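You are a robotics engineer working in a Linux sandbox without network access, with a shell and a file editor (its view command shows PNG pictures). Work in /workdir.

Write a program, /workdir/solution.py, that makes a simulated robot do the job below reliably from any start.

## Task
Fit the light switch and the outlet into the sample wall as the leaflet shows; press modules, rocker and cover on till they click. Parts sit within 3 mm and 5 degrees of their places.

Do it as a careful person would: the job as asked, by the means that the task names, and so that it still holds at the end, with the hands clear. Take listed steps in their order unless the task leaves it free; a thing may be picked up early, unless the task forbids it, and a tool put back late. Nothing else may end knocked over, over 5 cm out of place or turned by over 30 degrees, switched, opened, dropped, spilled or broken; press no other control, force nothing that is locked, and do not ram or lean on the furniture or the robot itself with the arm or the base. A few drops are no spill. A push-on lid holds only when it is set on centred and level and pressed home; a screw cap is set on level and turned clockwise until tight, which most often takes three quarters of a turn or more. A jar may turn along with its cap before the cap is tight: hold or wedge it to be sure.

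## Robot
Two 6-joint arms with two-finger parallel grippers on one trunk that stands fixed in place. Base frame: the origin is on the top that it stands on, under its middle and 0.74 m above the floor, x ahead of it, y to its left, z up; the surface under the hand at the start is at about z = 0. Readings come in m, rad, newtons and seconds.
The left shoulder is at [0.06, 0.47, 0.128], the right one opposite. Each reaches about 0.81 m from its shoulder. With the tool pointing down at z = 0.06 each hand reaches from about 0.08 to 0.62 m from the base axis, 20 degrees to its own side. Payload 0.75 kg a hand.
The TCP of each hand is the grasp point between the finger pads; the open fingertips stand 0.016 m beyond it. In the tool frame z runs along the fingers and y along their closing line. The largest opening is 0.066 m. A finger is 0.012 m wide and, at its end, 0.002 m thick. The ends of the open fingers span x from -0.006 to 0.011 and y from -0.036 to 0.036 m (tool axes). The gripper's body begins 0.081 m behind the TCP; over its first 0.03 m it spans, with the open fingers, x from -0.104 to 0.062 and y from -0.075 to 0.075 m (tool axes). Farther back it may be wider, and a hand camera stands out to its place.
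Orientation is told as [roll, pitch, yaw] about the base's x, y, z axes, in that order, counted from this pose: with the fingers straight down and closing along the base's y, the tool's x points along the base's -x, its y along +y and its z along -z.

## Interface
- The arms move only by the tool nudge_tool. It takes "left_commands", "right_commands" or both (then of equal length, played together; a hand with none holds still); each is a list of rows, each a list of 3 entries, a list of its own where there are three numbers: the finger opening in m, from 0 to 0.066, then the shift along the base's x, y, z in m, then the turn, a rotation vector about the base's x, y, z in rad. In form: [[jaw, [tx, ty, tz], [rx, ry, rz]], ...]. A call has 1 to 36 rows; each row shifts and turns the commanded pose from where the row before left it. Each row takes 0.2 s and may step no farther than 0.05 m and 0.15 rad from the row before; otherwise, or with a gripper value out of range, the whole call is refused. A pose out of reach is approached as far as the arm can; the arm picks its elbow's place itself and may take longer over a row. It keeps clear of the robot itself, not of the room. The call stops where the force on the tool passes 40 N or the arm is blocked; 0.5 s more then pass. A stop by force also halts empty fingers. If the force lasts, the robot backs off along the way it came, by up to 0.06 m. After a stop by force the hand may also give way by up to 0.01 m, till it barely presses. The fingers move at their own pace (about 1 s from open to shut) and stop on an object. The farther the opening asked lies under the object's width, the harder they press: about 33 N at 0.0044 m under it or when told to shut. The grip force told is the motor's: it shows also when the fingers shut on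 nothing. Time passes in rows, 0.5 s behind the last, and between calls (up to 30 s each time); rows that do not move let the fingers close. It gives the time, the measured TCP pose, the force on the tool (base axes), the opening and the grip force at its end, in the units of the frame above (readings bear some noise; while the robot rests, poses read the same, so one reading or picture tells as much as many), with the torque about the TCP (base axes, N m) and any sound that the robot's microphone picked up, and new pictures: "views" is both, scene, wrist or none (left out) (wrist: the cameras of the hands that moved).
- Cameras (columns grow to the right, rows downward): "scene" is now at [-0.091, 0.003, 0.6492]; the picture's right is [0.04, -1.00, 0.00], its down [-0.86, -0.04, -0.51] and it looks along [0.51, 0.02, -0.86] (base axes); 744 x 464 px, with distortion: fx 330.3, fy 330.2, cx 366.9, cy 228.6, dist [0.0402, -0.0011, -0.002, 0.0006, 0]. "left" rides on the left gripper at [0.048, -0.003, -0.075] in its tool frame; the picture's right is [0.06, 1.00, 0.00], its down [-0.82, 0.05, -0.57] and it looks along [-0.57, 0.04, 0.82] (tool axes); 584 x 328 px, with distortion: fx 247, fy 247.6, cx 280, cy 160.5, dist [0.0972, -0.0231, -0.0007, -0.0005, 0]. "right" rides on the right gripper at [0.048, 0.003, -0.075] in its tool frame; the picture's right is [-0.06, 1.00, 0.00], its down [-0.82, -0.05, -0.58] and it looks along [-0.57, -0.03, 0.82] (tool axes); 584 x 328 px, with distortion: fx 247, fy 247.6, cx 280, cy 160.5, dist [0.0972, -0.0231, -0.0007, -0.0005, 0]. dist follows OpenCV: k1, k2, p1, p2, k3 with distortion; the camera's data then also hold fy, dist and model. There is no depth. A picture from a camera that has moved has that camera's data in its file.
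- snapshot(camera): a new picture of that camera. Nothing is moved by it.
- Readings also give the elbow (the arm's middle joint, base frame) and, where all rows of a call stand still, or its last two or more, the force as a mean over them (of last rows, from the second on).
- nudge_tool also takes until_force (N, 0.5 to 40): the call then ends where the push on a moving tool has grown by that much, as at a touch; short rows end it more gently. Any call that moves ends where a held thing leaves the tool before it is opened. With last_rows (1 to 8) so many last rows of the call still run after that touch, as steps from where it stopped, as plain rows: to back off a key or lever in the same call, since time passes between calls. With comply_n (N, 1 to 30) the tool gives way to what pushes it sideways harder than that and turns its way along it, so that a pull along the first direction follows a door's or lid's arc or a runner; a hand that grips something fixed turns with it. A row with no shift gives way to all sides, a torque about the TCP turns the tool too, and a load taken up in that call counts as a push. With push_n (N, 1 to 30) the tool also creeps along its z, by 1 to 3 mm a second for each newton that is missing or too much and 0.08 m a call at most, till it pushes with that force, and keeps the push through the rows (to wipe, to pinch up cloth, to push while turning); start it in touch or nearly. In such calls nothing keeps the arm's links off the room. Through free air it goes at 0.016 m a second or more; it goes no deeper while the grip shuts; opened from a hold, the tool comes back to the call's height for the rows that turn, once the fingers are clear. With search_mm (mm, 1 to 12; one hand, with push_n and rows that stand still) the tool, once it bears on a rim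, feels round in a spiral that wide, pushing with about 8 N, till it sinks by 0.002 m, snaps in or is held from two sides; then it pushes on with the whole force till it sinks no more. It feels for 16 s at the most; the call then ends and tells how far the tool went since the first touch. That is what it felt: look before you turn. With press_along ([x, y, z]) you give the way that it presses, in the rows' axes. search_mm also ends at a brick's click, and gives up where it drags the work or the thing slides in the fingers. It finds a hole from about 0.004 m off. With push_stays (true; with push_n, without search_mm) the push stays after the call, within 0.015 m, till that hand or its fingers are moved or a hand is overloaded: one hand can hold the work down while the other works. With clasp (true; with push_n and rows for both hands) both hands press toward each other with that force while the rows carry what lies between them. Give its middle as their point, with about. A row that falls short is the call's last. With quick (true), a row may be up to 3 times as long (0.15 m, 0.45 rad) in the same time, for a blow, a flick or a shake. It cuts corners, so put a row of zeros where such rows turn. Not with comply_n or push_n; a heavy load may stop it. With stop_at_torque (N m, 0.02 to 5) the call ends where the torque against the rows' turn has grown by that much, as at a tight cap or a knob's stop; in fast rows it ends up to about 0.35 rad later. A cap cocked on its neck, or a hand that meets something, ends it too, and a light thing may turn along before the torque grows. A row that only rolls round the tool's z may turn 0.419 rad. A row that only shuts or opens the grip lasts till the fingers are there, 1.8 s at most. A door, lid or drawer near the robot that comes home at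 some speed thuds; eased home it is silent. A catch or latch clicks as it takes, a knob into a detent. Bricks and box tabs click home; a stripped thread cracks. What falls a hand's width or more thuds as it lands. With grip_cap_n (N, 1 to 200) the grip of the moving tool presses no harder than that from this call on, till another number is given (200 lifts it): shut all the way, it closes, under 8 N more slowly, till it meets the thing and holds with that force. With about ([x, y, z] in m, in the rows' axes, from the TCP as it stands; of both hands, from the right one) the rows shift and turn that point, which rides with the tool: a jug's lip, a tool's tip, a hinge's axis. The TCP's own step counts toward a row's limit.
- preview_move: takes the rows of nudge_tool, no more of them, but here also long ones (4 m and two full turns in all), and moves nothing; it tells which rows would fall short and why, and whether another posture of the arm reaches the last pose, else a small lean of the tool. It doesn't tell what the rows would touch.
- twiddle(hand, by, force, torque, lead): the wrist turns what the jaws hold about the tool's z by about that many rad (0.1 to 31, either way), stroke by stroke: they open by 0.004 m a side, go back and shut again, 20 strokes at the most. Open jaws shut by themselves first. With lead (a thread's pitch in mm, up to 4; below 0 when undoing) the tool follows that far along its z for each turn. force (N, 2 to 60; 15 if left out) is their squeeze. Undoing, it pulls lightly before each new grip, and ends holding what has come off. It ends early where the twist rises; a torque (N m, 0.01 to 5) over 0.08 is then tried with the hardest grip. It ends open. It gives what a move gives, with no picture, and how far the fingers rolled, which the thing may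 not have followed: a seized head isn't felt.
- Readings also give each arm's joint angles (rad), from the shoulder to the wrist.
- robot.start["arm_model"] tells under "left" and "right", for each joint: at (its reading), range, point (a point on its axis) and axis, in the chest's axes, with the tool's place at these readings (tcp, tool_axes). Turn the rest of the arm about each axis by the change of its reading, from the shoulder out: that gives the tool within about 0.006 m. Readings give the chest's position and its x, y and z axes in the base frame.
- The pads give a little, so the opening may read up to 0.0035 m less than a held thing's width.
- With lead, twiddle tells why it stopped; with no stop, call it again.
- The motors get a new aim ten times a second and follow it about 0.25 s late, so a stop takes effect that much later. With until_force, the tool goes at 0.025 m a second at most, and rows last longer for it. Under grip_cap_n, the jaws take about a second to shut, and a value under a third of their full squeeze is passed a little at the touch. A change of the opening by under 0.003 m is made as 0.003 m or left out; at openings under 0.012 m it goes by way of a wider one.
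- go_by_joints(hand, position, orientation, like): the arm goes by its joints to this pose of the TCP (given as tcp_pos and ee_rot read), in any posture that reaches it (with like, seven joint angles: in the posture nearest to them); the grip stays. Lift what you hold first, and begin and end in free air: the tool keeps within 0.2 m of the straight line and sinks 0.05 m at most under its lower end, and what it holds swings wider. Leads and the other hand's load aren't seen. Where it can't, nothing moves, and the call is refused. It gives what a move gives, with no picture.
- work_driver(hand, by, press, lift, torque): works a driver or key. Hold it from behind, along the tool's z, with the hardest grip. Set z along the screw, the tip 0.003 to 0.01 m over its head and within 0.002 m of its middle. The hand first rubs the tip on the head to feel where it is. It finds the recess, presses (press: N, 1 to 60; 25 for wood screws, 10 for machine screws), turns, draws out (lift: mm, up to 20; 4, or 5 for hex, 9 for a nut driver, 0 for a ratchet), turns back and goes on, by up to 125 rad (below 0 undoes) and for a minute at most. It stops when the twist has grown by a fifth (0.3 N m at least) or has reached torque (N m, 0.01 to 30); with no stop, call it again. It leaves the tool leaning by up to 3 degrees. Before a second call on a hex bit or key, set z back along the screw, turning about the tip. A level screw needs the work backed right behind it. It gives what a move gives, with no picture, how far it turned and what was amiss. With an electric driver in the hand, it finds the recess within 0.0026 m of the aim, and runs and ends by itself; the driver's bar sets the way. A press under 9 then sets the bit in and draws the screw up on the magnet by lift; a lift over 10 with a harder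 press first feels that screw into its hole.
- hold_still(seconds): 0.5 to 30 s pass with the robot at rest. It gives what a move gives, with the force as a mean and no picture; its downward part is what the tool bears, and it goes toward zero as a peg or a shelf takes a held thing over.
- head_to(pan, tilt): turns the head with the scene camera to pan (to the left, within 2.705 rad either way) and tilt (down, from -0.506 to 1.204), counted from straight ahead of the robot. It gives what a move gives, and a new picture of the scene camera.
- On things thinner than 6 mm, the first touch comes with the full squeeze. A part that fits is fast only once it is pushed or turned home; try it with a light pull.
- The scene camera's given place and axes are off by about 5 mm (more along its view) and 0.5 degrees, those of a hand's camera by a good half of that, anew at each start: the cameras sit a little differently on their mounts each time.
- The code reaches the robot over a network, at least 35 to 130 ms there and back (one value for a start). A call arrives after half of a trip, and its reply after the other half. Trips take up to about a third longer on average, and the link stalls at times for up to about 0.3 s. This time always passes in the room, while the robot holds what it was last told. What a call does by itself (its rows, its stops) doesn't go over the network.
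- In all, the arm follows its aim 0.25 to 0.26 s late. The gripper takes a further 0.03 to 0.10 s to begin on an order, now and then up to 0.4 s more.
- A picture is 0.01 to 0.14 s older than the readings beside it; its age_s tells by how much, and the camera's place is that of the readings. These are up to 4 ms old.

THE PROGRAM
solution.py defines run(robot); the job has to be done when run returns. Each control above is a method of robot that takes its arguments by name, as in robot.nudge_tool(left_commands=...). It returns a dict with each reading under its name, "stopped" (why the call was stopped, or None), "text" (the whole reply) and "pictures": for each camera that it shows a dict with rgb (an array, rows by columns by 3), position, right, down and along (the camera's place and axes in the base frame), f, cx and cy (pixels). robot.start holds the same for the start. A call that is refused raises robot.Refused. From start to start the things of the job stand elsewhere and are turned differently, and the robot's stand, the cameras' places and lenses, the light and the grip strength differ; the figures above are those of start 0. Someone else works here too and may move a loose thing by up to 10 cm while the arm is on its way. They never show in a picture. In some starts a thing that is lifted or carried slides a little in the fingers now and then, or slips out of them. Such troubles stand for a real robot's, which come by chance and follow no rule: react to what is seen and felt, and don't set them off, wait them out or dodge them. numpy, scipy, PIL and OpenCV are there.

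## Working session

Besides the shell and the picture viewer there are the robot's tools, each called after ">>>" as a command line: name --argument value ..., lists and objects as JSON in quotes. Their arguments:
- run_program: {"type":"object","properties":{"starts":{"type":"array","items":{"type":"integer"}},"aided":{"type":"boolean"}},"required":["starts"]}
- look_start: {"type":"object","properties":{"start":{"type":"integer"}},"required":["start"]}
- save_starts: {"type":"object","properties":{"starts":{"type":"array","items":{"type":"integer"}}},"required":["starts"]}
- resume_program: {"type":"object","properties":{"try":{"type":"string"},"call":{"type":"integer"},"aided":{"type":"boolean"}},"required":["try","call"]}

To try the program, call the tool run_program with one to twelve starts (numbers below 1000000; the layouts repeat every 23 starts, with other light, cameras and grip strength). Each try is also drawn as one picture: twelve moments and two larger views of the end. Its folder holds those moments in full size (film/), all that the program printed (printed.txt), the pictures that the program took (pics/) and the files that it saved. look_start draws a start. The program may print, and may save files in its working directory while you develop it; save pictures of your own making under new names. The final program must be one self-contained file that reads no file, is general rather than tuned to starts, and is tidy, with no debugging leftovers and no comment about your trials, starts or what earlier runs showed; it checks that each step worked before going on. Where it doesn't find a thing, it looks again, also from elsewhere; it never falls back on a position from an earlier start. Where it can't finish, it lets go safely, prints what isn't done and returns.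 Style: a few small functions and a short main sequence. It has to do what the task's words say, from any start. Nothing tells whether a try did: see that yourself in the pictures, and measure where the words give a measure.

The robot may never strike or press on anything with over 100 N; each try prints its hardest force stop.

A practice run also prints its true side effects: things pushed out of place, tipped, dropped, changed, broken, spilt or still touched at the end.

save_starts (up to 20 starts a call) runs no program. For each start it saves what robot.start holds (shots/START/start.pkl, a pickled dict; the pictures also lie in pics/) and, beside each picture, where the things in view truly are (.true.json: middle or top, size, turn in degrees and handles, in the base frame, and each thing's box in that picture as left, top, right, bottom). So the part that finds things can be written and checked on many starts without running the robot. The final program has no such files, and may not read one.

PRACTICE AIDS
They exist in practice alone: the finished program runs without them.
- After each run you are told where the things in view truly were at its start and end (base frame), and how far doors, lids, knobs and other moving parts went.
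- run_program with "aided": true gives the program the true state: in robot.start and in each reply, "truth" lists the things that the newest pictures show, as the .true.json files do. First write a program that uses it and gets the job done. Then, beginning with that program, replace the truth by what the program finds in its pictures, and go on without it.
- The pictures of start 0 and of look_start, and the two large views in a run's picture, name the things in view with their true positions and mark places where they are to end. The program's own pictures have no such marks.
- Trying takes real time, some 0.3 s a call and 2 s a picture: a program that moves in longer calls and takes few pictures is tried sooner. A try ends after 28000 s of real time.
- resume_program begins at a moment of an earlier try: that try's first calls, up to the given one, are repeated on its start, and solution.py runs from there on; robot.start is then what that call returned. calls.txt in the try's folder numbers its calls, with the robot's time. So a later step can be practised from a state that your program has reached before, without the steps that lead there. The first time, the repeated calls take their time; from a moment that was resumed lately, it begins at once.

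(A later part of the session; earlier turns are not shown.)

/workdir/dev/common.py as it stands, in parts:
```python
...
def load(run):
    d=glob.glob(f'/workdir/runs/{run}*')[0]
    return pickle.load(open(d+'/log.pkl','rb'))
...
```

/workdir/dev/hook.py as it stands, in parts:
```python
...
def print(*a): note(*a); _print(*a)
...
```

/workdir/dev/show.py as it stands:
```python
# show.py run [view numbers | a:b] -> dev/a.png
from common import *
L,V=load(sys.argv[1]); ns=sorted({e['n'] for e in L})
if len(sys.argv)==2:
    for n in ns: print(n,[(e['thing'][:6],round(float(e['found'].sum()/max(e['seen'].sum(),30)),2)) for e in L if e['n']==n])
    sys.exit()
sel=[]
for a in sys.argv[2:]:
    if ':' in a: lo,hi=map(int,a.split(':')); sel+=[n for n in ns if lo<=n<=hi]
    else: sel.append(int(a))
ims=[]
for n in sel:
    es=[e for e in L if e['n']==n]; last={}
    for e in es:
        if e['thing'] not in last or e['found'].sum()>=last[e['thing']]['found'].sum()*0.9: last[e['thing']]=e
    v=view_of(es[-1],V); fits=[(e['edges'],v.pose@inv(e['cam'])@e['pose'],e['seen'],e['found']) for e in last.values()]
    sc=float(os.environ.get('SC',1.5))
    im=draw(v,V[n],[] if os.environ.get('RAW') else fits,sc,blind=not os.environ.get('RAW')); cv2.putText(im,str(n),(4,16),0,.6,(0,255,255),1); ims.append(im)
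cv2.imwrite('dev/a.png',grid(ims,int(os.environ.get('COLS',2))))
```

```bash
cd /workdir && sed -n 76,222p runs/019_start1/notes.txt | cut -c1-150
```

```text
[20] FITTED outlet module True
[20] fetch frame left True 0.332 0.596 90.8
[21]   see frame [(0.96, 0.96)] [-4.51  6.21 -1.2   1.    0.55  3.09]
[22]   see frame [(0.89, 0.89)] [ 1.26 -0.84  0.97  0.26 -0.69  0.7 ]
[22]     settle 1 [-0.48 -0.49  3.23  0.5  -0.18 -0.22]
[23]   see frame [(0.87, 0.87)] [ 0.34  0.14 -0.15 -0.01 -0.05  0.19]
[23]     settle 1 [-0.38 -0.72  0.65 -0.14 -0.09 -0.05]
[23]   width 0.0207 0.015
[23] TROUBLE the fingers missed the frame
[24] spot frame 0.99 [ 47.5 192.5]
[24] spot rocker 1.0 [ 195.  -252.5]
[24] spot cover 0.97 [ 410.  -357.5]
[24] fetch frame left True 0.332 0.596 164.2
[25]   see frame [(0.96, 0.96)] [-6.62  6.85 -0.63  0.22  0.9   3.3 ]
[26]   see frame [(0.89, 0.89)] [ 1.16 -0.19  0.83 -0.18 -0.85  0.74]
[26]     settle 6 [-0.85 -0.3   0.01  0.53 -0.39 -0.04]
[27]   see frame [(0.88, 0.88)] [ 0.18  0.01 -0.06 -0.   -0.09  0.12]
[27]     settle 3 [ 0.09  0.24  0.44 -0.11  0.03  0.08]
[27]   width 0.0138 0.015
[28]   held 0.75 [ 0.45  0.07  0.02 -0.16 -0.04 -0.06] [ 0.01  0.07 -3.84]
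[28]   !! left None stopped in row 2 (left hand): the force on the tool passed its limit at 40 N (the readings are from after the stop); the commanded
[28] TROUBLE stopped in row 2 (left hand): the force on the tool passed its limit at 40 N (the readings are from after the stop); the commanded pose i
[29] spot frame 1.0 [152.5 -10. ]
[29] spot rocker 1.0 [ 195.  -252.5]
[29] spot cover 0.97 [ 410.  -357.5]
[29] fetch frame right False 0.503 0.523 198.7
[30]   see frame [(0.92, 0.92)] [ 3.47  1.38 -0.55  0.46 -1.   -0.71]
[31]   see frame [(0.88, 0.88)] [-0.47 -0.06 -0.12  0.05  0.12  0.44]
[31]     settle 3 [-0.22  0.43  1.72  0.19 -0.22 -0.04]
[32]   see frame [(0.87, 0.87)] [-0.27 -0.3  -0.02 -0.04 -0.13  0.  ]
[32]     settle 0 [-0.58  0.38 -1.11  0.25 -0.46 -0.16]
[32]   width 0.0138 0.015
[33]   held 0.92 [-0.09 -0.01  0.01  0.29 -0.39 -0.03] [-1.21 -0.01 -4.39]
[34]   held 0.98 [-0.01 -0.03 -0.12 -0.2  -0.02 -0.06] [-1.22 -0.04 -4.51]
[34]   wall 0.85 190 [-1.13  0.42 -0.91 -0.2   0.13 -0.12] [0.08 0.09 0.13 0.49 0.19 0.12]
[34]     settle 8 [-0.6  -0.54  1.67  0.26  0.58 -0.16]
[35]   held 0.96 [-0.03  0.02 -0.02 -0.01  0.1  -0.01] [-1.25 -0.02 -4.53]
[35]   wall 0.81 189 [ 1.97 -0.23  0.85  0.44  0.4  -0.54] [0.07 0.08 0.1  0.19 0.09 0.1 ]
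[35]     off [ 1.53 -0.85  2.6   0.7   0.88 -0.69]
[35]     settle 8 [-1.52 -1.15 -2.42 -0.53  0.19  0.11]
[36]   held 0.94 [ 0.01 -0.01 -0.   -0.02 -0.05 -0.01] [-1.24 -0.03 -4.53]
[36]   wall 0.84 188 [-1.38  0.   -0.29 -0.32 -0.    0.88] [0.06 0.09 0.08 0.27 0.09 0.12]
[36]     off [-2.96 -1.03 -2.83 -0.83  0.24  0.99]
[36]     settle 8 [ 0.64  0.85 -0.   -0.03 -0.38 -0.19]
[37]   held 0.94 [ 0.01 -0.    0.    0.    0.01  0.01] [-1.23 -0.03 -4.53]
[37]   wall 0.67 214 [ 0.08  0.04  0.03 -0.07 -0.34 -0.1 ] [0.06 0.07 0.08 0.17 0.08 0.11]
[37]     off [ 0.62  0.81  0.1  -0.1  -0.74 -0.3 ]
[37]     settle 3 [ 0.18  0.26  0.11 -0.21 -0.63 -0.19]
[37]       start [2.08 2.6 ] [-3.38  1.28  0.19] -4.4 -7.0 [-1.7, -2.6, 0.3] -0.1
[37]       dip [2.48 2.15] [-3.49  1.28  0.18] -2.8 -5.5 [-0.4, -4.9, 1.2] 7.5
[37]       dip [1.48 2.54] [-3.26  1.56  0.19] -1.0 -4.0 [-1.0, -4.2, 1.2] 7.9
[37]       dip [2.62 2.19] [-3.38  1.45  0.19] 0.2 -2.7 [-0.3, -2.4, 2.1] 7.7
[37]       dip [2.82 2.09] [-3.38  1.45  0.19] 0.5 -2.4 [-2.6, -5.9, 3.0] 9.8
[37]       dip [2.82 2.19] [-3.38  1.45  0.19] 0.5 -2.4 [-0.8, -0.1, 5.6] 13.1
[37]       dip [2.78 2.09] [-3.38  1.56  0.18] 0.8 -2.2 [-2.5, -6.9, 5.5] 14.6
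[37]       sway [1.2  2.34] [-3.81  2.57  0.53] 2.9 -1.4 [-1.9, -3.5, 6.4] 13.4
[37]       sway [-0.32 -0.  ] [-4.24  3.28  0.07] 7.9 2.8 [0.6, -0.4, 2.3] 7.7
[38] TRIAL frame (4, 1.5) [0.7 0.7] mid dip 2.9 2.7 0.99 [-0.14  0.26  0.2   1.88  0.81 -0.1 ] [0.04 0.16]
[38]     settle 2 [ 0.04 -0.46  0.41 -0.17  0.27  0.17]
[39]   held 0.95 [ 0.05 -0.02  0.01 -0.09 -0.07  0.01] [-1.32  0.21 -4.32]
[39]   wall 0.66 199 [ 1.13 -0.07  0.66  0.53  0.4  -1.33] [0.09 0.1  0.12 0.26 0.09 0.13]
[39]     off [ 1.46 -0.56  1.4   0.44  0.74 -1.17]
[39]     settle 7 [ 0.1  -0.15  1.    0.39  0.68 -0.03]
[40]   held 0.87 [-0.02 -0.02 -0.01 -0.07  0.06  0.03] [-1.34  0.18 -4.33]
[40]   wall 0.65 187 [ 0.27 -0.02  0.39  0.23  0.28 -0.32] [0.07 0.11 0.13 0.29 0.1  0.11]
[40]     off [ 0.47 -0.1   1.41  0.69  0.9  -0.25]
[40]     settle 2 [-0.12 -0.09  1.55 -0.03 -0.27  0.03]
[40]       start [1.03 2.29] [-3.73  1.47 -0.03] -2.6 -5.6 [-1.3, -0.7, -0.7] 1.2
[40]       dip [3.38 2.04] [-3.84  1.01 -0.01] -2.7 -5.3 [0.0, 1.5, 2.0] 8.4
[40]       dip [3.14 1.74] [-3.84  1.12  0.04] -2.1 -4.8 [0.2, 0.3, 2.2] 10.4
[40]       dip [2.93 2.09] [-3.68  1.12  0.16] -1.3 -3.9 [-0.2, -0.1, 1.2] 13.4
[40]       dip [2.63 2.24] [-3.56  1.41  0.16] 1.7 -1.2 [-1.7, -3.5, 1.2] 11.3
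[40]       sway [0.04 1.91] [-3.99  2.48  0.32] 5.1 0.9 [-3.6, -6.2, 1.7] 10.1
[40]       sway [0.22 1.7 ] [-4.28  2.82  0.39] 5.7 1.1 [-3.2, -5.8, 3.1] 10.0
[40]       sway [0.12 1.73] [-4.51  3.11  0.31] 6.4 1.4 [-1.4, 0.0, 4.4] 11.2
[40]       sway [0.41 1.87] [-4.68  3.16  0.23] 6.6 1.4 [-2.9, -4.0, 5.1] 14.2
[40]       sway [0.47 1.76] [-4.97  3.27  0.26] 6.8 1.4 [-1.7, -0.7, 6.9] 17.8
[40]       sway [0.6  1.66] [-5.27  3.43  0.4 ] 7.1 1.4 [-4.0, -5.2, 6.3] 20.5
[40]       sway [0.62 1.43] [-5.61  3.66  0.42] 7.4 1.3 [-6.0, -6.4, 8.1] 23.0
[40]       sway [0.57 1.43] [-5.91  4.05  0.49] 7.9 1.3 [-3.6, -7.4, 8.3] 23.6
[40]       sway [0.43 1.17] [-6.09  4.44  0.51] 8.5 1.4 [-3.5, -7.1, 8.2] 23.1
[40]       sway [0.44 1.13] [-6.21  4.73  0.48] 8.7 1.3 [-4.4, -8.7, 9.3] 23.6
[40]       sway [0.49 0.98] [-6.33  4.83  0.58] 8.9 1.3 [-2.7, -4.5, 9.2] 26.1
[40]       sway [-0.38  0.63] [-6.22  5.35  0.5 ] 14.7 6.7 [-0.1, 2.2, 5.8] 19.4
[41] TRIAL frame (4, 1.5) [-0.7  0.7] mid dip 6.9 0.8 0.54 [-0.43 -0.17  6.06 -0.58  0.4  -0.79] [0.64 1.79]
[41]     settle 4 [ 0.37  0.19 -0.43 -0.14 -0.36 -0.08]
[42]   held 0.96 [-0.11  0.23 -5.72  1.04  4.44  1.1 ] [-1.87  0.24 -3.99]
[42]   wall 0.77 135 [-1.45 -0.23 -0.93 -0.43 -0.59  1.79] [0.08 0.09 0.11 0.17 0.11 0.12]
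[42]     off [-1.66  0.09  4.26 -1.5  -5.45  0.84]
[42]     settle 8 [-0.46  0.73 -1.29 -0.07  0.24 -0.06]
[43]   held 0.9 [ 0.07 -0.02  0.   -0.09  0.06 -0.08] [-1.81  0.22 -3.99]
[43]   wall 0.86 174 [ 0.72  0.49  0.46 -0.26 -0.59 -0.45] [0.06 0.09 0.07 0.27 0.07 0.12]
[43]     off [ 0.02  1.23 -0.95 -0.26 -0.41 -0.4 ]
[43]     settle 8 [ 0.11  0.24 -2.35 -0.49 -0.37 -0.26]
[44]   held 0.93 [-0.02 -0.02  0.01 -0.14 -0.03 -0.02] [-1.83  0.2  -3.98]
[44]   wall 0.74 187 [-0.13  0.14  0.24 -0.03 -0.06 -0.03] [0.06 0.09 0.08 0.27 0.08 0.12]
[44]     off [ 0.08  0.32 -2.31 -0.39 -0.4  -0.25]
[44]     settle 0 [ 0.08  0.32 -2.31 -0.39 -0.4  -0.25]
[44]       start [0.62 1.09] [-3.61  1.1   0.24] -6.9 -9.5 [1.8, 2.7, -2.0] -0.8
[44]       dip [1.26 0.63] [-3.79  0.85 -0.48] -7.1 -9.4 [-0.4, -1.9, -0.1] 10.3
[44]       dip [0.49 1.07] [-3.68  1.01 -0.38] -7.0 -9.6 [-3.9, -8.2, -0.9] 14.1
[44]       dip [1.11 0.67] [-3.68  0.96 -0.37] -7.1 -9.6 [-0.7, -4.8, 1.3] 15.3
[44]       dip [1.99 0.52] [-3.79  0.73 -0.35] -7.1 -9.3 [-1.3, -2.3, 0.7] 18.6
[44]       sway [-0.68 -0.64] [-3.99  1.73 -0.09] -3.3 -6.7 [-0.7, -1.3, 1.1] 16.0
[44]       sway [-0.53 -1.05] [-4.04  1.91 -0.29] -1.4 -5.0 [-2.1, -4.4, 0.4] 14.1
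[44]       sway [ 1.01 -0.64] [-4.24  1.71  0.12] -0.3 -3.8 [0.3, 0.8, 2.1] 15.8
[44]       sway [0.63 0.53] [-4.35  2.29 -0.08] 2.9 -1.2 [1.5, 3.1, 1.4] 13.0
[44]       sway [ 0.09 -0.03] [-4.82  2.67 -0.  ] 3.6 -1.1 [-1.7, -1.6, 0.7] 15.5
[44]       sway [ 0.46 -0.32] [-5.34  2.77 -0.  ] 5.1 0.1 [-0.1, -1.1, 2.1] 17.8
[44]       sway [ 0.41 -0.21] [-5.61  2.94 -0.17] 5.6 0.4 [-1.0, -2.4, 4.8] 20.3
[44]       sway [ 0.6  -0.31] [-5.87  3.2   0.06] 6.3 0.7 [-0.9, -4.4, 4.2] 21.3
[44]       sway [ 0.59 -0.33] [-6.22  3.53  0.03] 7.0 0.9 [-2.0, -2.7, 6.1] 22.3
[44]       sway [ 0.54 -0.42] [-6.76  3.95  0.15] 7.6 0.7 [-4.1, -8.1, 5.3] 23.6
[44]       sway [ 0.6  -0.62] [-7.29  4.32  0.26] 8.0 0.6 [-1.6, -4.4, 7.3] 25.1
[44]       sway [ 0.57 -0.9 ] [-7.82  4.7   0.2 ] 8.5 0.5 [-1.3, -3.1, 7.6] 26.1
[44]       sway [ 0.23 -1.1 ] [-8.4   5.12  0.18] 9.2 0.5 [0.1, 1.8, 10.3] 27.7
[44]       sway [ 0.26 -1.2 ] [-8.94  5.31  0.31] 9.5 0.4 [-1.2, -0.7, 9.3] 31.1
[44]       sway [ 0.29 -1.24] [-9.35  5.52  0.34] 9.9 0.4 [-1.2, -4.4, 9.3] 33.5
[44]       sway [ 0.32 -1.39] [-9.76  5.72  0.31] 10.1 0.3 [-1.8, -5.5, 10.6] 35.6
[44]       sway [ 0.33 -1.58] [-10.31   6.24   0.38] 10.8 0.2 [0.7, 1.8, 12.9] 34.4
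[44]       sway [ 0.51 -1.56] [-10.83   6.61   0.3 ] 10.9 -0.2 [-2.2, -6.0, 10.3] 34.6
[44]       sway [-0.45 -2.12] [-11.02   7.38   0.24] 16.6 4.6 [-1.1, -3.3, 5.9] 25.8
[45] TRIAL frame (4, 1.5) [-0.7 -0.7] mid dip 4.3 4.3 0.32 [ 0.21 -0.62 -0.12 -0.7  -0.04 -0.08] [-0.48 -2.39]
[45]     settle 8 [ 1.41 -0.16 -1.53 -0.28 -0.25  0.08]
[46]   held 0.54 [-1.14  0.63  2.35  0.69 10.25  0.4 ] [-2.76  0.21 -1.75]
[46]   wall 0.82 170 [ 0.22 -0.06 -0.28  0.   -0.02 -0.23] [0.06 0.17 0.08 0.3  0.09 0.2 ]
[46]     off [  3.04  -0.83  -4.03  -0.82 -10.54  -0.18]
[46]     settle 8 [-0.93  0.21 -0.2   0.27  0.01 -0.24]
[47]   held 0.89 [-0.38  0.42 -3.09  2.29  0.48 -0.97] [-3.14  0.63 -4.84]
[47]   wall 0.71 174 [0.9  0.94 1.13 0.26 0.15 0.17] [0.07 0.13 0.11 0.24 0.08 0.13]
[47]     off [-0.58  0.76  3.79 -1.96 -0.3   0.1 ]
[47]     settle 2 [ 0.13 -0.38 -0.69  0.34 -0.07  0.03]
[48]   held 0.96 [ 0.01 -0.07 -0.02 -0.    0.16  0.06] [-3.13  0.56 -4.85]
[48]   wall 0.83 177 [-0.24  0.14  0.43 -0.03 -0.35 -0.21] [0.06 0.1  0.08 0.25 0.07 0.13]
[48]     off [-0.02 -0.51  0.53  0.44 -0.57 -0.29]
[48]     settle 8 [-0.42 -0.17  0.53  0.54 -0.57 -0.25]
[48]       start [2.51 0.59] [-3.43  2.03  0.28] -3.1 -6.6 [-2.0, -5.3, -1.1] 0.8
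[48]       dip [2.66 0.63] [-3.33  2.14  0.36] -1.1 -4.6 [-2.6, -5.8, 1.8] 6.0
[48]       dip [3.1  0.52] [-3.34  2.3   0.37] 1.2 -2.5 [-2.9, -4.8, 1.3] 4.3
[48]       sway [ 0.65 -1.08] [-3.92  3.5   0.32] 4.8 -0.4 [-1.4, -0.9, 2.1] 2.4
[48]       sway [ 0.65 -1.19] [-3.94  3.77  0.34] 4.9 -0.6 [-2.7, -4.3, 5.3] 6.7
[48]       sway [ 0.61 -1.25] [-4.11  3.86  0.29] 5.1 -0.5 [-1.4, -3.3, 6.9] 8.8
[48]       sway [ 0.42 -1.22] [-4.3   4.12  0.3 ] 7.2 1.2 [-3.7, -8.8, 3.6] 7.7
[48]       sway [ 0.44 -1.4 ] [-4.25  4.34  0.23] 7.8 1.6 [-3.1, -9.1, 2.5] 6.2
[48]       sway [ 0.38 -1.55] [-4.38  4.49  0.23] 8.5 2.1 [-2.2, -10.2, 2.5] 7.3
[49] TRIAL frame (4, 1.5) [ 0.7 -0.7] mid dip 2.1 2.1 0.92 [ 0.07  0.29  0.06  0.77  3.95 -0.18] [ 0.68 -1.66]
[49]     settle 8 [ 0.32 -1.05 -0.55 -0.14  0.18  0.01]
```

```bash
cd /workdir && grep -h " wall " runs/019_start1/notes.txt | cut -c1-110 | sed -n 8,70p; echo; grep -h " wall " runs/014_start1/notes.txt | cut -c1-110 | sed -n 11,25p; python3 -c "
import json;d=json.load(open('shots/1/pics/000_scene.true.json'));print(d if len(str(d))<1500 else str(d)[:1500])"; grep -n "^1[0-9][0-9] " runs/019_start1/calls.txt | awk '$2>170 && $2<192'
```

```text
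[19]   wall 0.8 328 [ 0.16 -0.25  0.45  0.06  0.03  0.11] [0.12 0.07 0.12 0.13 0.06 0.08]
[20]   wall 0.88 429 [-0.12 -0.01  0.4  -0.04 -0.03 -0.09] [0.1  0.06 0.13 0.11 0.07 0.06]
[34]   wall 0.85 190 [-1.13  0.42 -0.91 -0.2   0.13 -0.12] [0.08 0.09 0.13 0.49 0.19 0.12]
[35]   wall 0.81 189 [ 1.97 -0.23  0.85  0.44  0.4  -0.54] [0.07 0.08 0.1  0.19 0.09 0.1 ]
[36]   wall 0.84 188 [-1.38  0.   -0.29 -0.32 -0.    0.88] [0.06 0.09 0.08 0.27 0.09 0.12]
[37]   wall 0.67 214 [ 0.08  0.04  0.03 -0.07 -0.34 -0.1 ] [0.06 0.07 0.08 0.17 0.08 0.11]
[39]   wall 0.66 199 [ 1.13 -0.07  0.66  0.53  0.4  -1.33] [0.09 0.1  0.12 0.26 0.09 0.13]
[40]   wall 0.65 187 [ 0.27 -0.02  0.39  0.23  0.28 -0.32] [0.07 0.11 0.13 0.29 0.1  0.11]
[42]   wall 0.77 135 [-1.45 -0.23 -0.93 -0.43 -0.59  1.79] [0.08 0.09 0.11 0.17 0.11 0.12]
[43]   wall 0.86 174 [ 0.72  0.49  0.46 -0.26 -0.59 -0.45] [0.06 0.09 0.07 0.27 0.07 0.12]
[44]   wall 0.74 187 [-0.13  0.14  0.24 -0.03 -0.06 -0.03] [0.06 0.09 0.08 0.27 0.08 0.12]
[46]   wall 0.82 170 [ 0.22 -0.06 -0.28  0.   -0.02 -0.23] [0.06 0.17 0.08 0.3  0.09 0.2 ]
[47]   wall 0.71 174 [0.9  0.94 1.13 0.26 0.15 0.17] [0.07 0.13 0.11 0.24 0.08 0.13]
[48]   wall 0.83 177 [-0.24  0.14  0.43 -0.03 -0.35 -0.21] [0.06 0.1  0.08 0.25 0.07 0.13]
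[50]   wall 0.89 112 [ 0.66  0.43  0.32  0.07  0.06 -0.08] [0.07 0.15 0.1  0.28 0.08 0.17]
[51]   wall 0.88 141 [-0.01 -0.12 -0.65 -0.02 -0.25  0.07] [0.07 0.16 0.08 0.25 0.07 0.17]
[52]   wall 0.76 156 [-0.15  0.07 -0.03  0.01 -0.1  -0.16] [0.07 0.14 0.07 0.24 0.08 0.16]
[54]   wall 0.81 156 [ 0.02  0.05  0.12 -0.03 -0.12 -0.05] [0.07 0.14 0.08 0.22 0.08 0.15]
[56]   wall 0.8 152 [ 0.06 -0.03  0.09  0.01  0.03  0.03] [0.07 0.16 0.08 0.31 0.09 0.14]
[58]   wall 0.88 137 [ 0.09 -0.07  0.07  0.01  0.02 -0.02] [0.08 0.16 0.08 0.32 0.09 0.15]
[59]   wall 0.83 156 [-0.08 -0.36 -0.01 -0.04  0.09 -0.04] [0.07 0.13 0.08 0.23 0.08 0.15]
[61]   wall 0.72 156 [ 0.16  0.6   0.29  0.06 -0.1   0.  ] [0.07 0.15 0.08 0.25 0.08 0.17]
[62]   wall 0.85 151 [ 0.01 -0.14 -0.14  0.11  0.    0.26] [0.08 0.16 0.08 0.24 0.07 0.17]
[64]   wall 0.72 270 [-3.01 -1.96 -3.02 -0.29  1.01  0.37] [0.07 0.08 0.1  0.14 0.07 0.11]
[69]   wall 0.92 157 [ 1.41 -0.69  0.25  0.07 -0.3  -0.13] [0.06 0.11 0.15 0.14 0.09 0.09]
[70]   wall 0.85 142 [ 0.08  0.2   0.7   0.07 -0.17 -0.06] [0.07 0.1  0.13 0.11 0.09 0.09]
[71]   wall 0.84 149 [-0.13 -0.22 -0.09 -0.1  -0.05  0.02] [0.06 0.1  0.13 0.12 0.08 0.09]
[72]   wall 0.83 132 [ 0.12  0.18  0.28  0.17 -0.04 -0.17] [0.13 0.11 0.14 0.12 0.11 0.1 ]
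[73]   wall 0.83 127 [ 0.02 -0.31 -0.42  0.02  0.16  0.07] [0.13 0.12 0.14 0.13 0.11 0.1 ]
[75]   wall 0.87 142 [ 0.23  0.23  0.6   0.07 -0.13 -0.04] [0.12 0.1  0.12 0.12 0.1  0.09]
[76]   wall 0.9 143 [-0.17 -0.13 -0.15  0.07  0.04 -0.06] [0.12 0.1  0.13 0.12 0.1  0.09]
[78]   wall 0.9 129 [-0.52 -0.08  0.22 -0.08 -0.28 -0.17] [0.13 0.11 0.16 0.13 0.12 0.1 ]
[80]   wall 0.95 141 [-0.02 -0.24 -0.22  0.04 -0.16  0.05] [0.07 0.12 0.18 0.15 0.11 0.09]
[81]   wall 0.95 125 [-0.24  0.13 -0.26  0.02  0.02 -0.01] [0.13 0.12 0.16 0.13 0.12 0.1 ]
[83]   wall 0.9 135 [ 0.14  0.04  0.15 -0.08  0.07  0.04] [0.14 0.11 0.15 0.13 0.11 0.1 ]
[85]   wall 0.91 130 [ 0.11  0.21 -0.42  0.04  0.15  0.04] [0.14 0.11 0.14 0.13 0.11 0.1 ]
[87]   wall 0.93 135 [-0.08 -0.26  0.48 -0.1  -0.09 -0.  ] [0.13 0.12 0.15 0.14 0.11 0.1 ]
[89]   wall 0.9 129 [ 0.03  0.1  -0.08  0.16  0.1  -0.12] [0.13 0.11 0.15 0.13 0.12 0.1 ]
[91]   wall 0.85 149 [ 0.3   0.48  0.5  -0.06 -0.01  0.09] [0.13 0.11 0.13 0.12 0.11 0.1 ]
[93]   wall 0.9 148 [ 0.08 -0.28  0.46  0.01 -0.05 -0.14] [0.11 0.1  0.13 0.12 0.11 0.09]
[95]   wall 0.95 187 [-0.63 -0.5  -1.3  -0.47  0.18  0.44] [0.13 0.1  0.21 0.16 0.14 0.11]

[25]   wall 0.88 434 [ 0.06 -0.08  0.16 -0.07  0.01 -0.04] [0.11 0.06 0.14 0.11 0.08 0.06]
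[34]   wall 0.76 144 [-1.38  0.62 -0.18 -0.15  0.28 -0.13] [0.09 0.13 0.19 0.7  0.21 0.14]
[35]   wall 0.67 94 [ 0.65 -0.01 -0.49  0.07 -0.08  0.43] [0.12 0.22 0.15 0.27 0.09 0.4 ]
[36]   wall 0.74 120 [-0.04  0.01  0.36 -0.06  0.13  0.29] [0.08 0.16 0.07 0.17 0.1  0.21]
[37]   wall 0.66 123 [-0.32  0.07 -0.07 -0.04 -0.01 -0.08] [0.09 0.21 0.11 0.19 0.09 0.3 ]
[38]   wall 0.66 131 [ 0.48  0.14 -0.16  0.03 -0.41 -0.25] [0.08 0.21 0.08 0.3  0.09 0.24]
[39]   wall 0.84 134 [-0.4  -0.09  0.11  0.27  0.25  0.16] [0.1  0.18 0.09 0.19 0.15 0.23]
[40]   wall 0.77 122 [ 0.34  0.25 -0.64 -0.12 -0.22 -0.37] [0.08 0.17 0.07 0.17 0.07 0.24]
[41]   wall 0.65 277 [-0.25 -0.14  0.22  0.04  0.13 -0.2 ] [0.07 0.09 0.1  0.13 0.07 0.11]
[46]   wall 0.94 144 [ 1.22 -0.66  0.08  0.02 -0.43 -0.13] [0.06 0.12 0.15 0.14 0.09 0.09]
[47]   wall 0.87 125 [ 0.12 -0.41 -0.19  0.13 -0.04  0.09] [0.14 0.11 0.13 0.12 0.11 0.1 ]
[48]   wall 0.83 125 [ 0.12  0.03  0.4   0.06 -0.1  -0.03] [0.13 0.11 0.12 0.12 0.1  0.1 ]
[49]   wall 0.89 127 [ 0.05  0.01 -0.13  0.    0.14  0.02] [0.14 0.11 0.12 0.12 0.1  0.11]
[50]   wall 0.83 126 [-0.13 -0.04 -0.17 -0.03 -0.03 -0.07] [0.13 0.11 0.12 0.12 0.11 0.11]
[51]   wall 0.87 151 [-0.1   0.32  0.61 -0.07 -0.03 -0.1 ] [0.05 0.11 0.13 0.12 0.08 0.08]
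{'time_s': 0.0, 'things': [{'name': 'double frame', 'centre': [0.043, 0.188, 0.005], 'size': [0.152, 0.081, 0.01], 'yaw': -143.0, 'tilt': 0, 'foot_top_z': [0.0, 0.011], 'box': [210, 285, 293, 372]}, {'name': 'switch module', 'centre': [0.338, 0.203, 0.018], 'size': [0.07, 0.07, 0.036], 'yaw': -140.0, 'tilt': 0, 'foot_top_z': [0.0, 0.036], 'box': [218, 178, 261, 213]}, {'name': 'outlet module', 'centre': [0.3, -0.301, 0.018], 'size': [0.07, 0.07, 0.036], 'yaw': 10.0, 'tilt': 0, 'foot_top_z': [0.0, 0.036], 'box': [438, 162, 476, 194]}, {'name': 'switch rocker', 'centre': [0.192, -0.261, 0.005], 'size': [0.055, 0.055, 0.01], 'yaw': 109.0, 'tilt': 0, 'foot_top_z': [0.0, 0.011], 'box': [434, 208, 469, 239]}, {'name': 'outlet cover', 'centre': [0.407, -0.367, 0.01], 'size': [0.055, 0.055, 0.02], 'yaw': -48.0, 'tilt': 0, 'foot_top_z': [0.0, 0.02], 'box': [453, 129, 483, 155]}, {'name': 'switch and outlet leaflet', 'centre': [0.565, -0.036, 0.133], 'size': [0.42, 0.193, 0.265], 'yaw': -91.0, 'tilt': 0, 'foot_top_z': [0.0, 0.265], 'box': [210, -13, 418, 154]}]}
122:122 170.7 s nudge_tool
123:123 172.6 s nudge_tool
124:124 173.5 s nudge_tool
125:125 174.3 s nudge_tool
126:126 175.0 s nudge_tool
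127:127 175.8 s nudge_tool
128:128 176.5 s nudge_tool
129:129 177.3 s nudge_tool
130:130 178.8 s nudge_tool
131:131 179.9 s nudge_tool
132:132 180.8 s nudge_tool
133:133 181.6 s nudge_tool
134:134 182.9 s nudge_tool
135:135 184.1 s nudge_tool
136:136 188.1 s nudge_tool
137:137 189.4 s nudge_tool
138:138 190.2 s nudge_tool
```

```bash
cd /workdir && SC=1.6 python3 dev/show.py 019_start1 35 36 37 39 42 64
```

```text
(no output)
```

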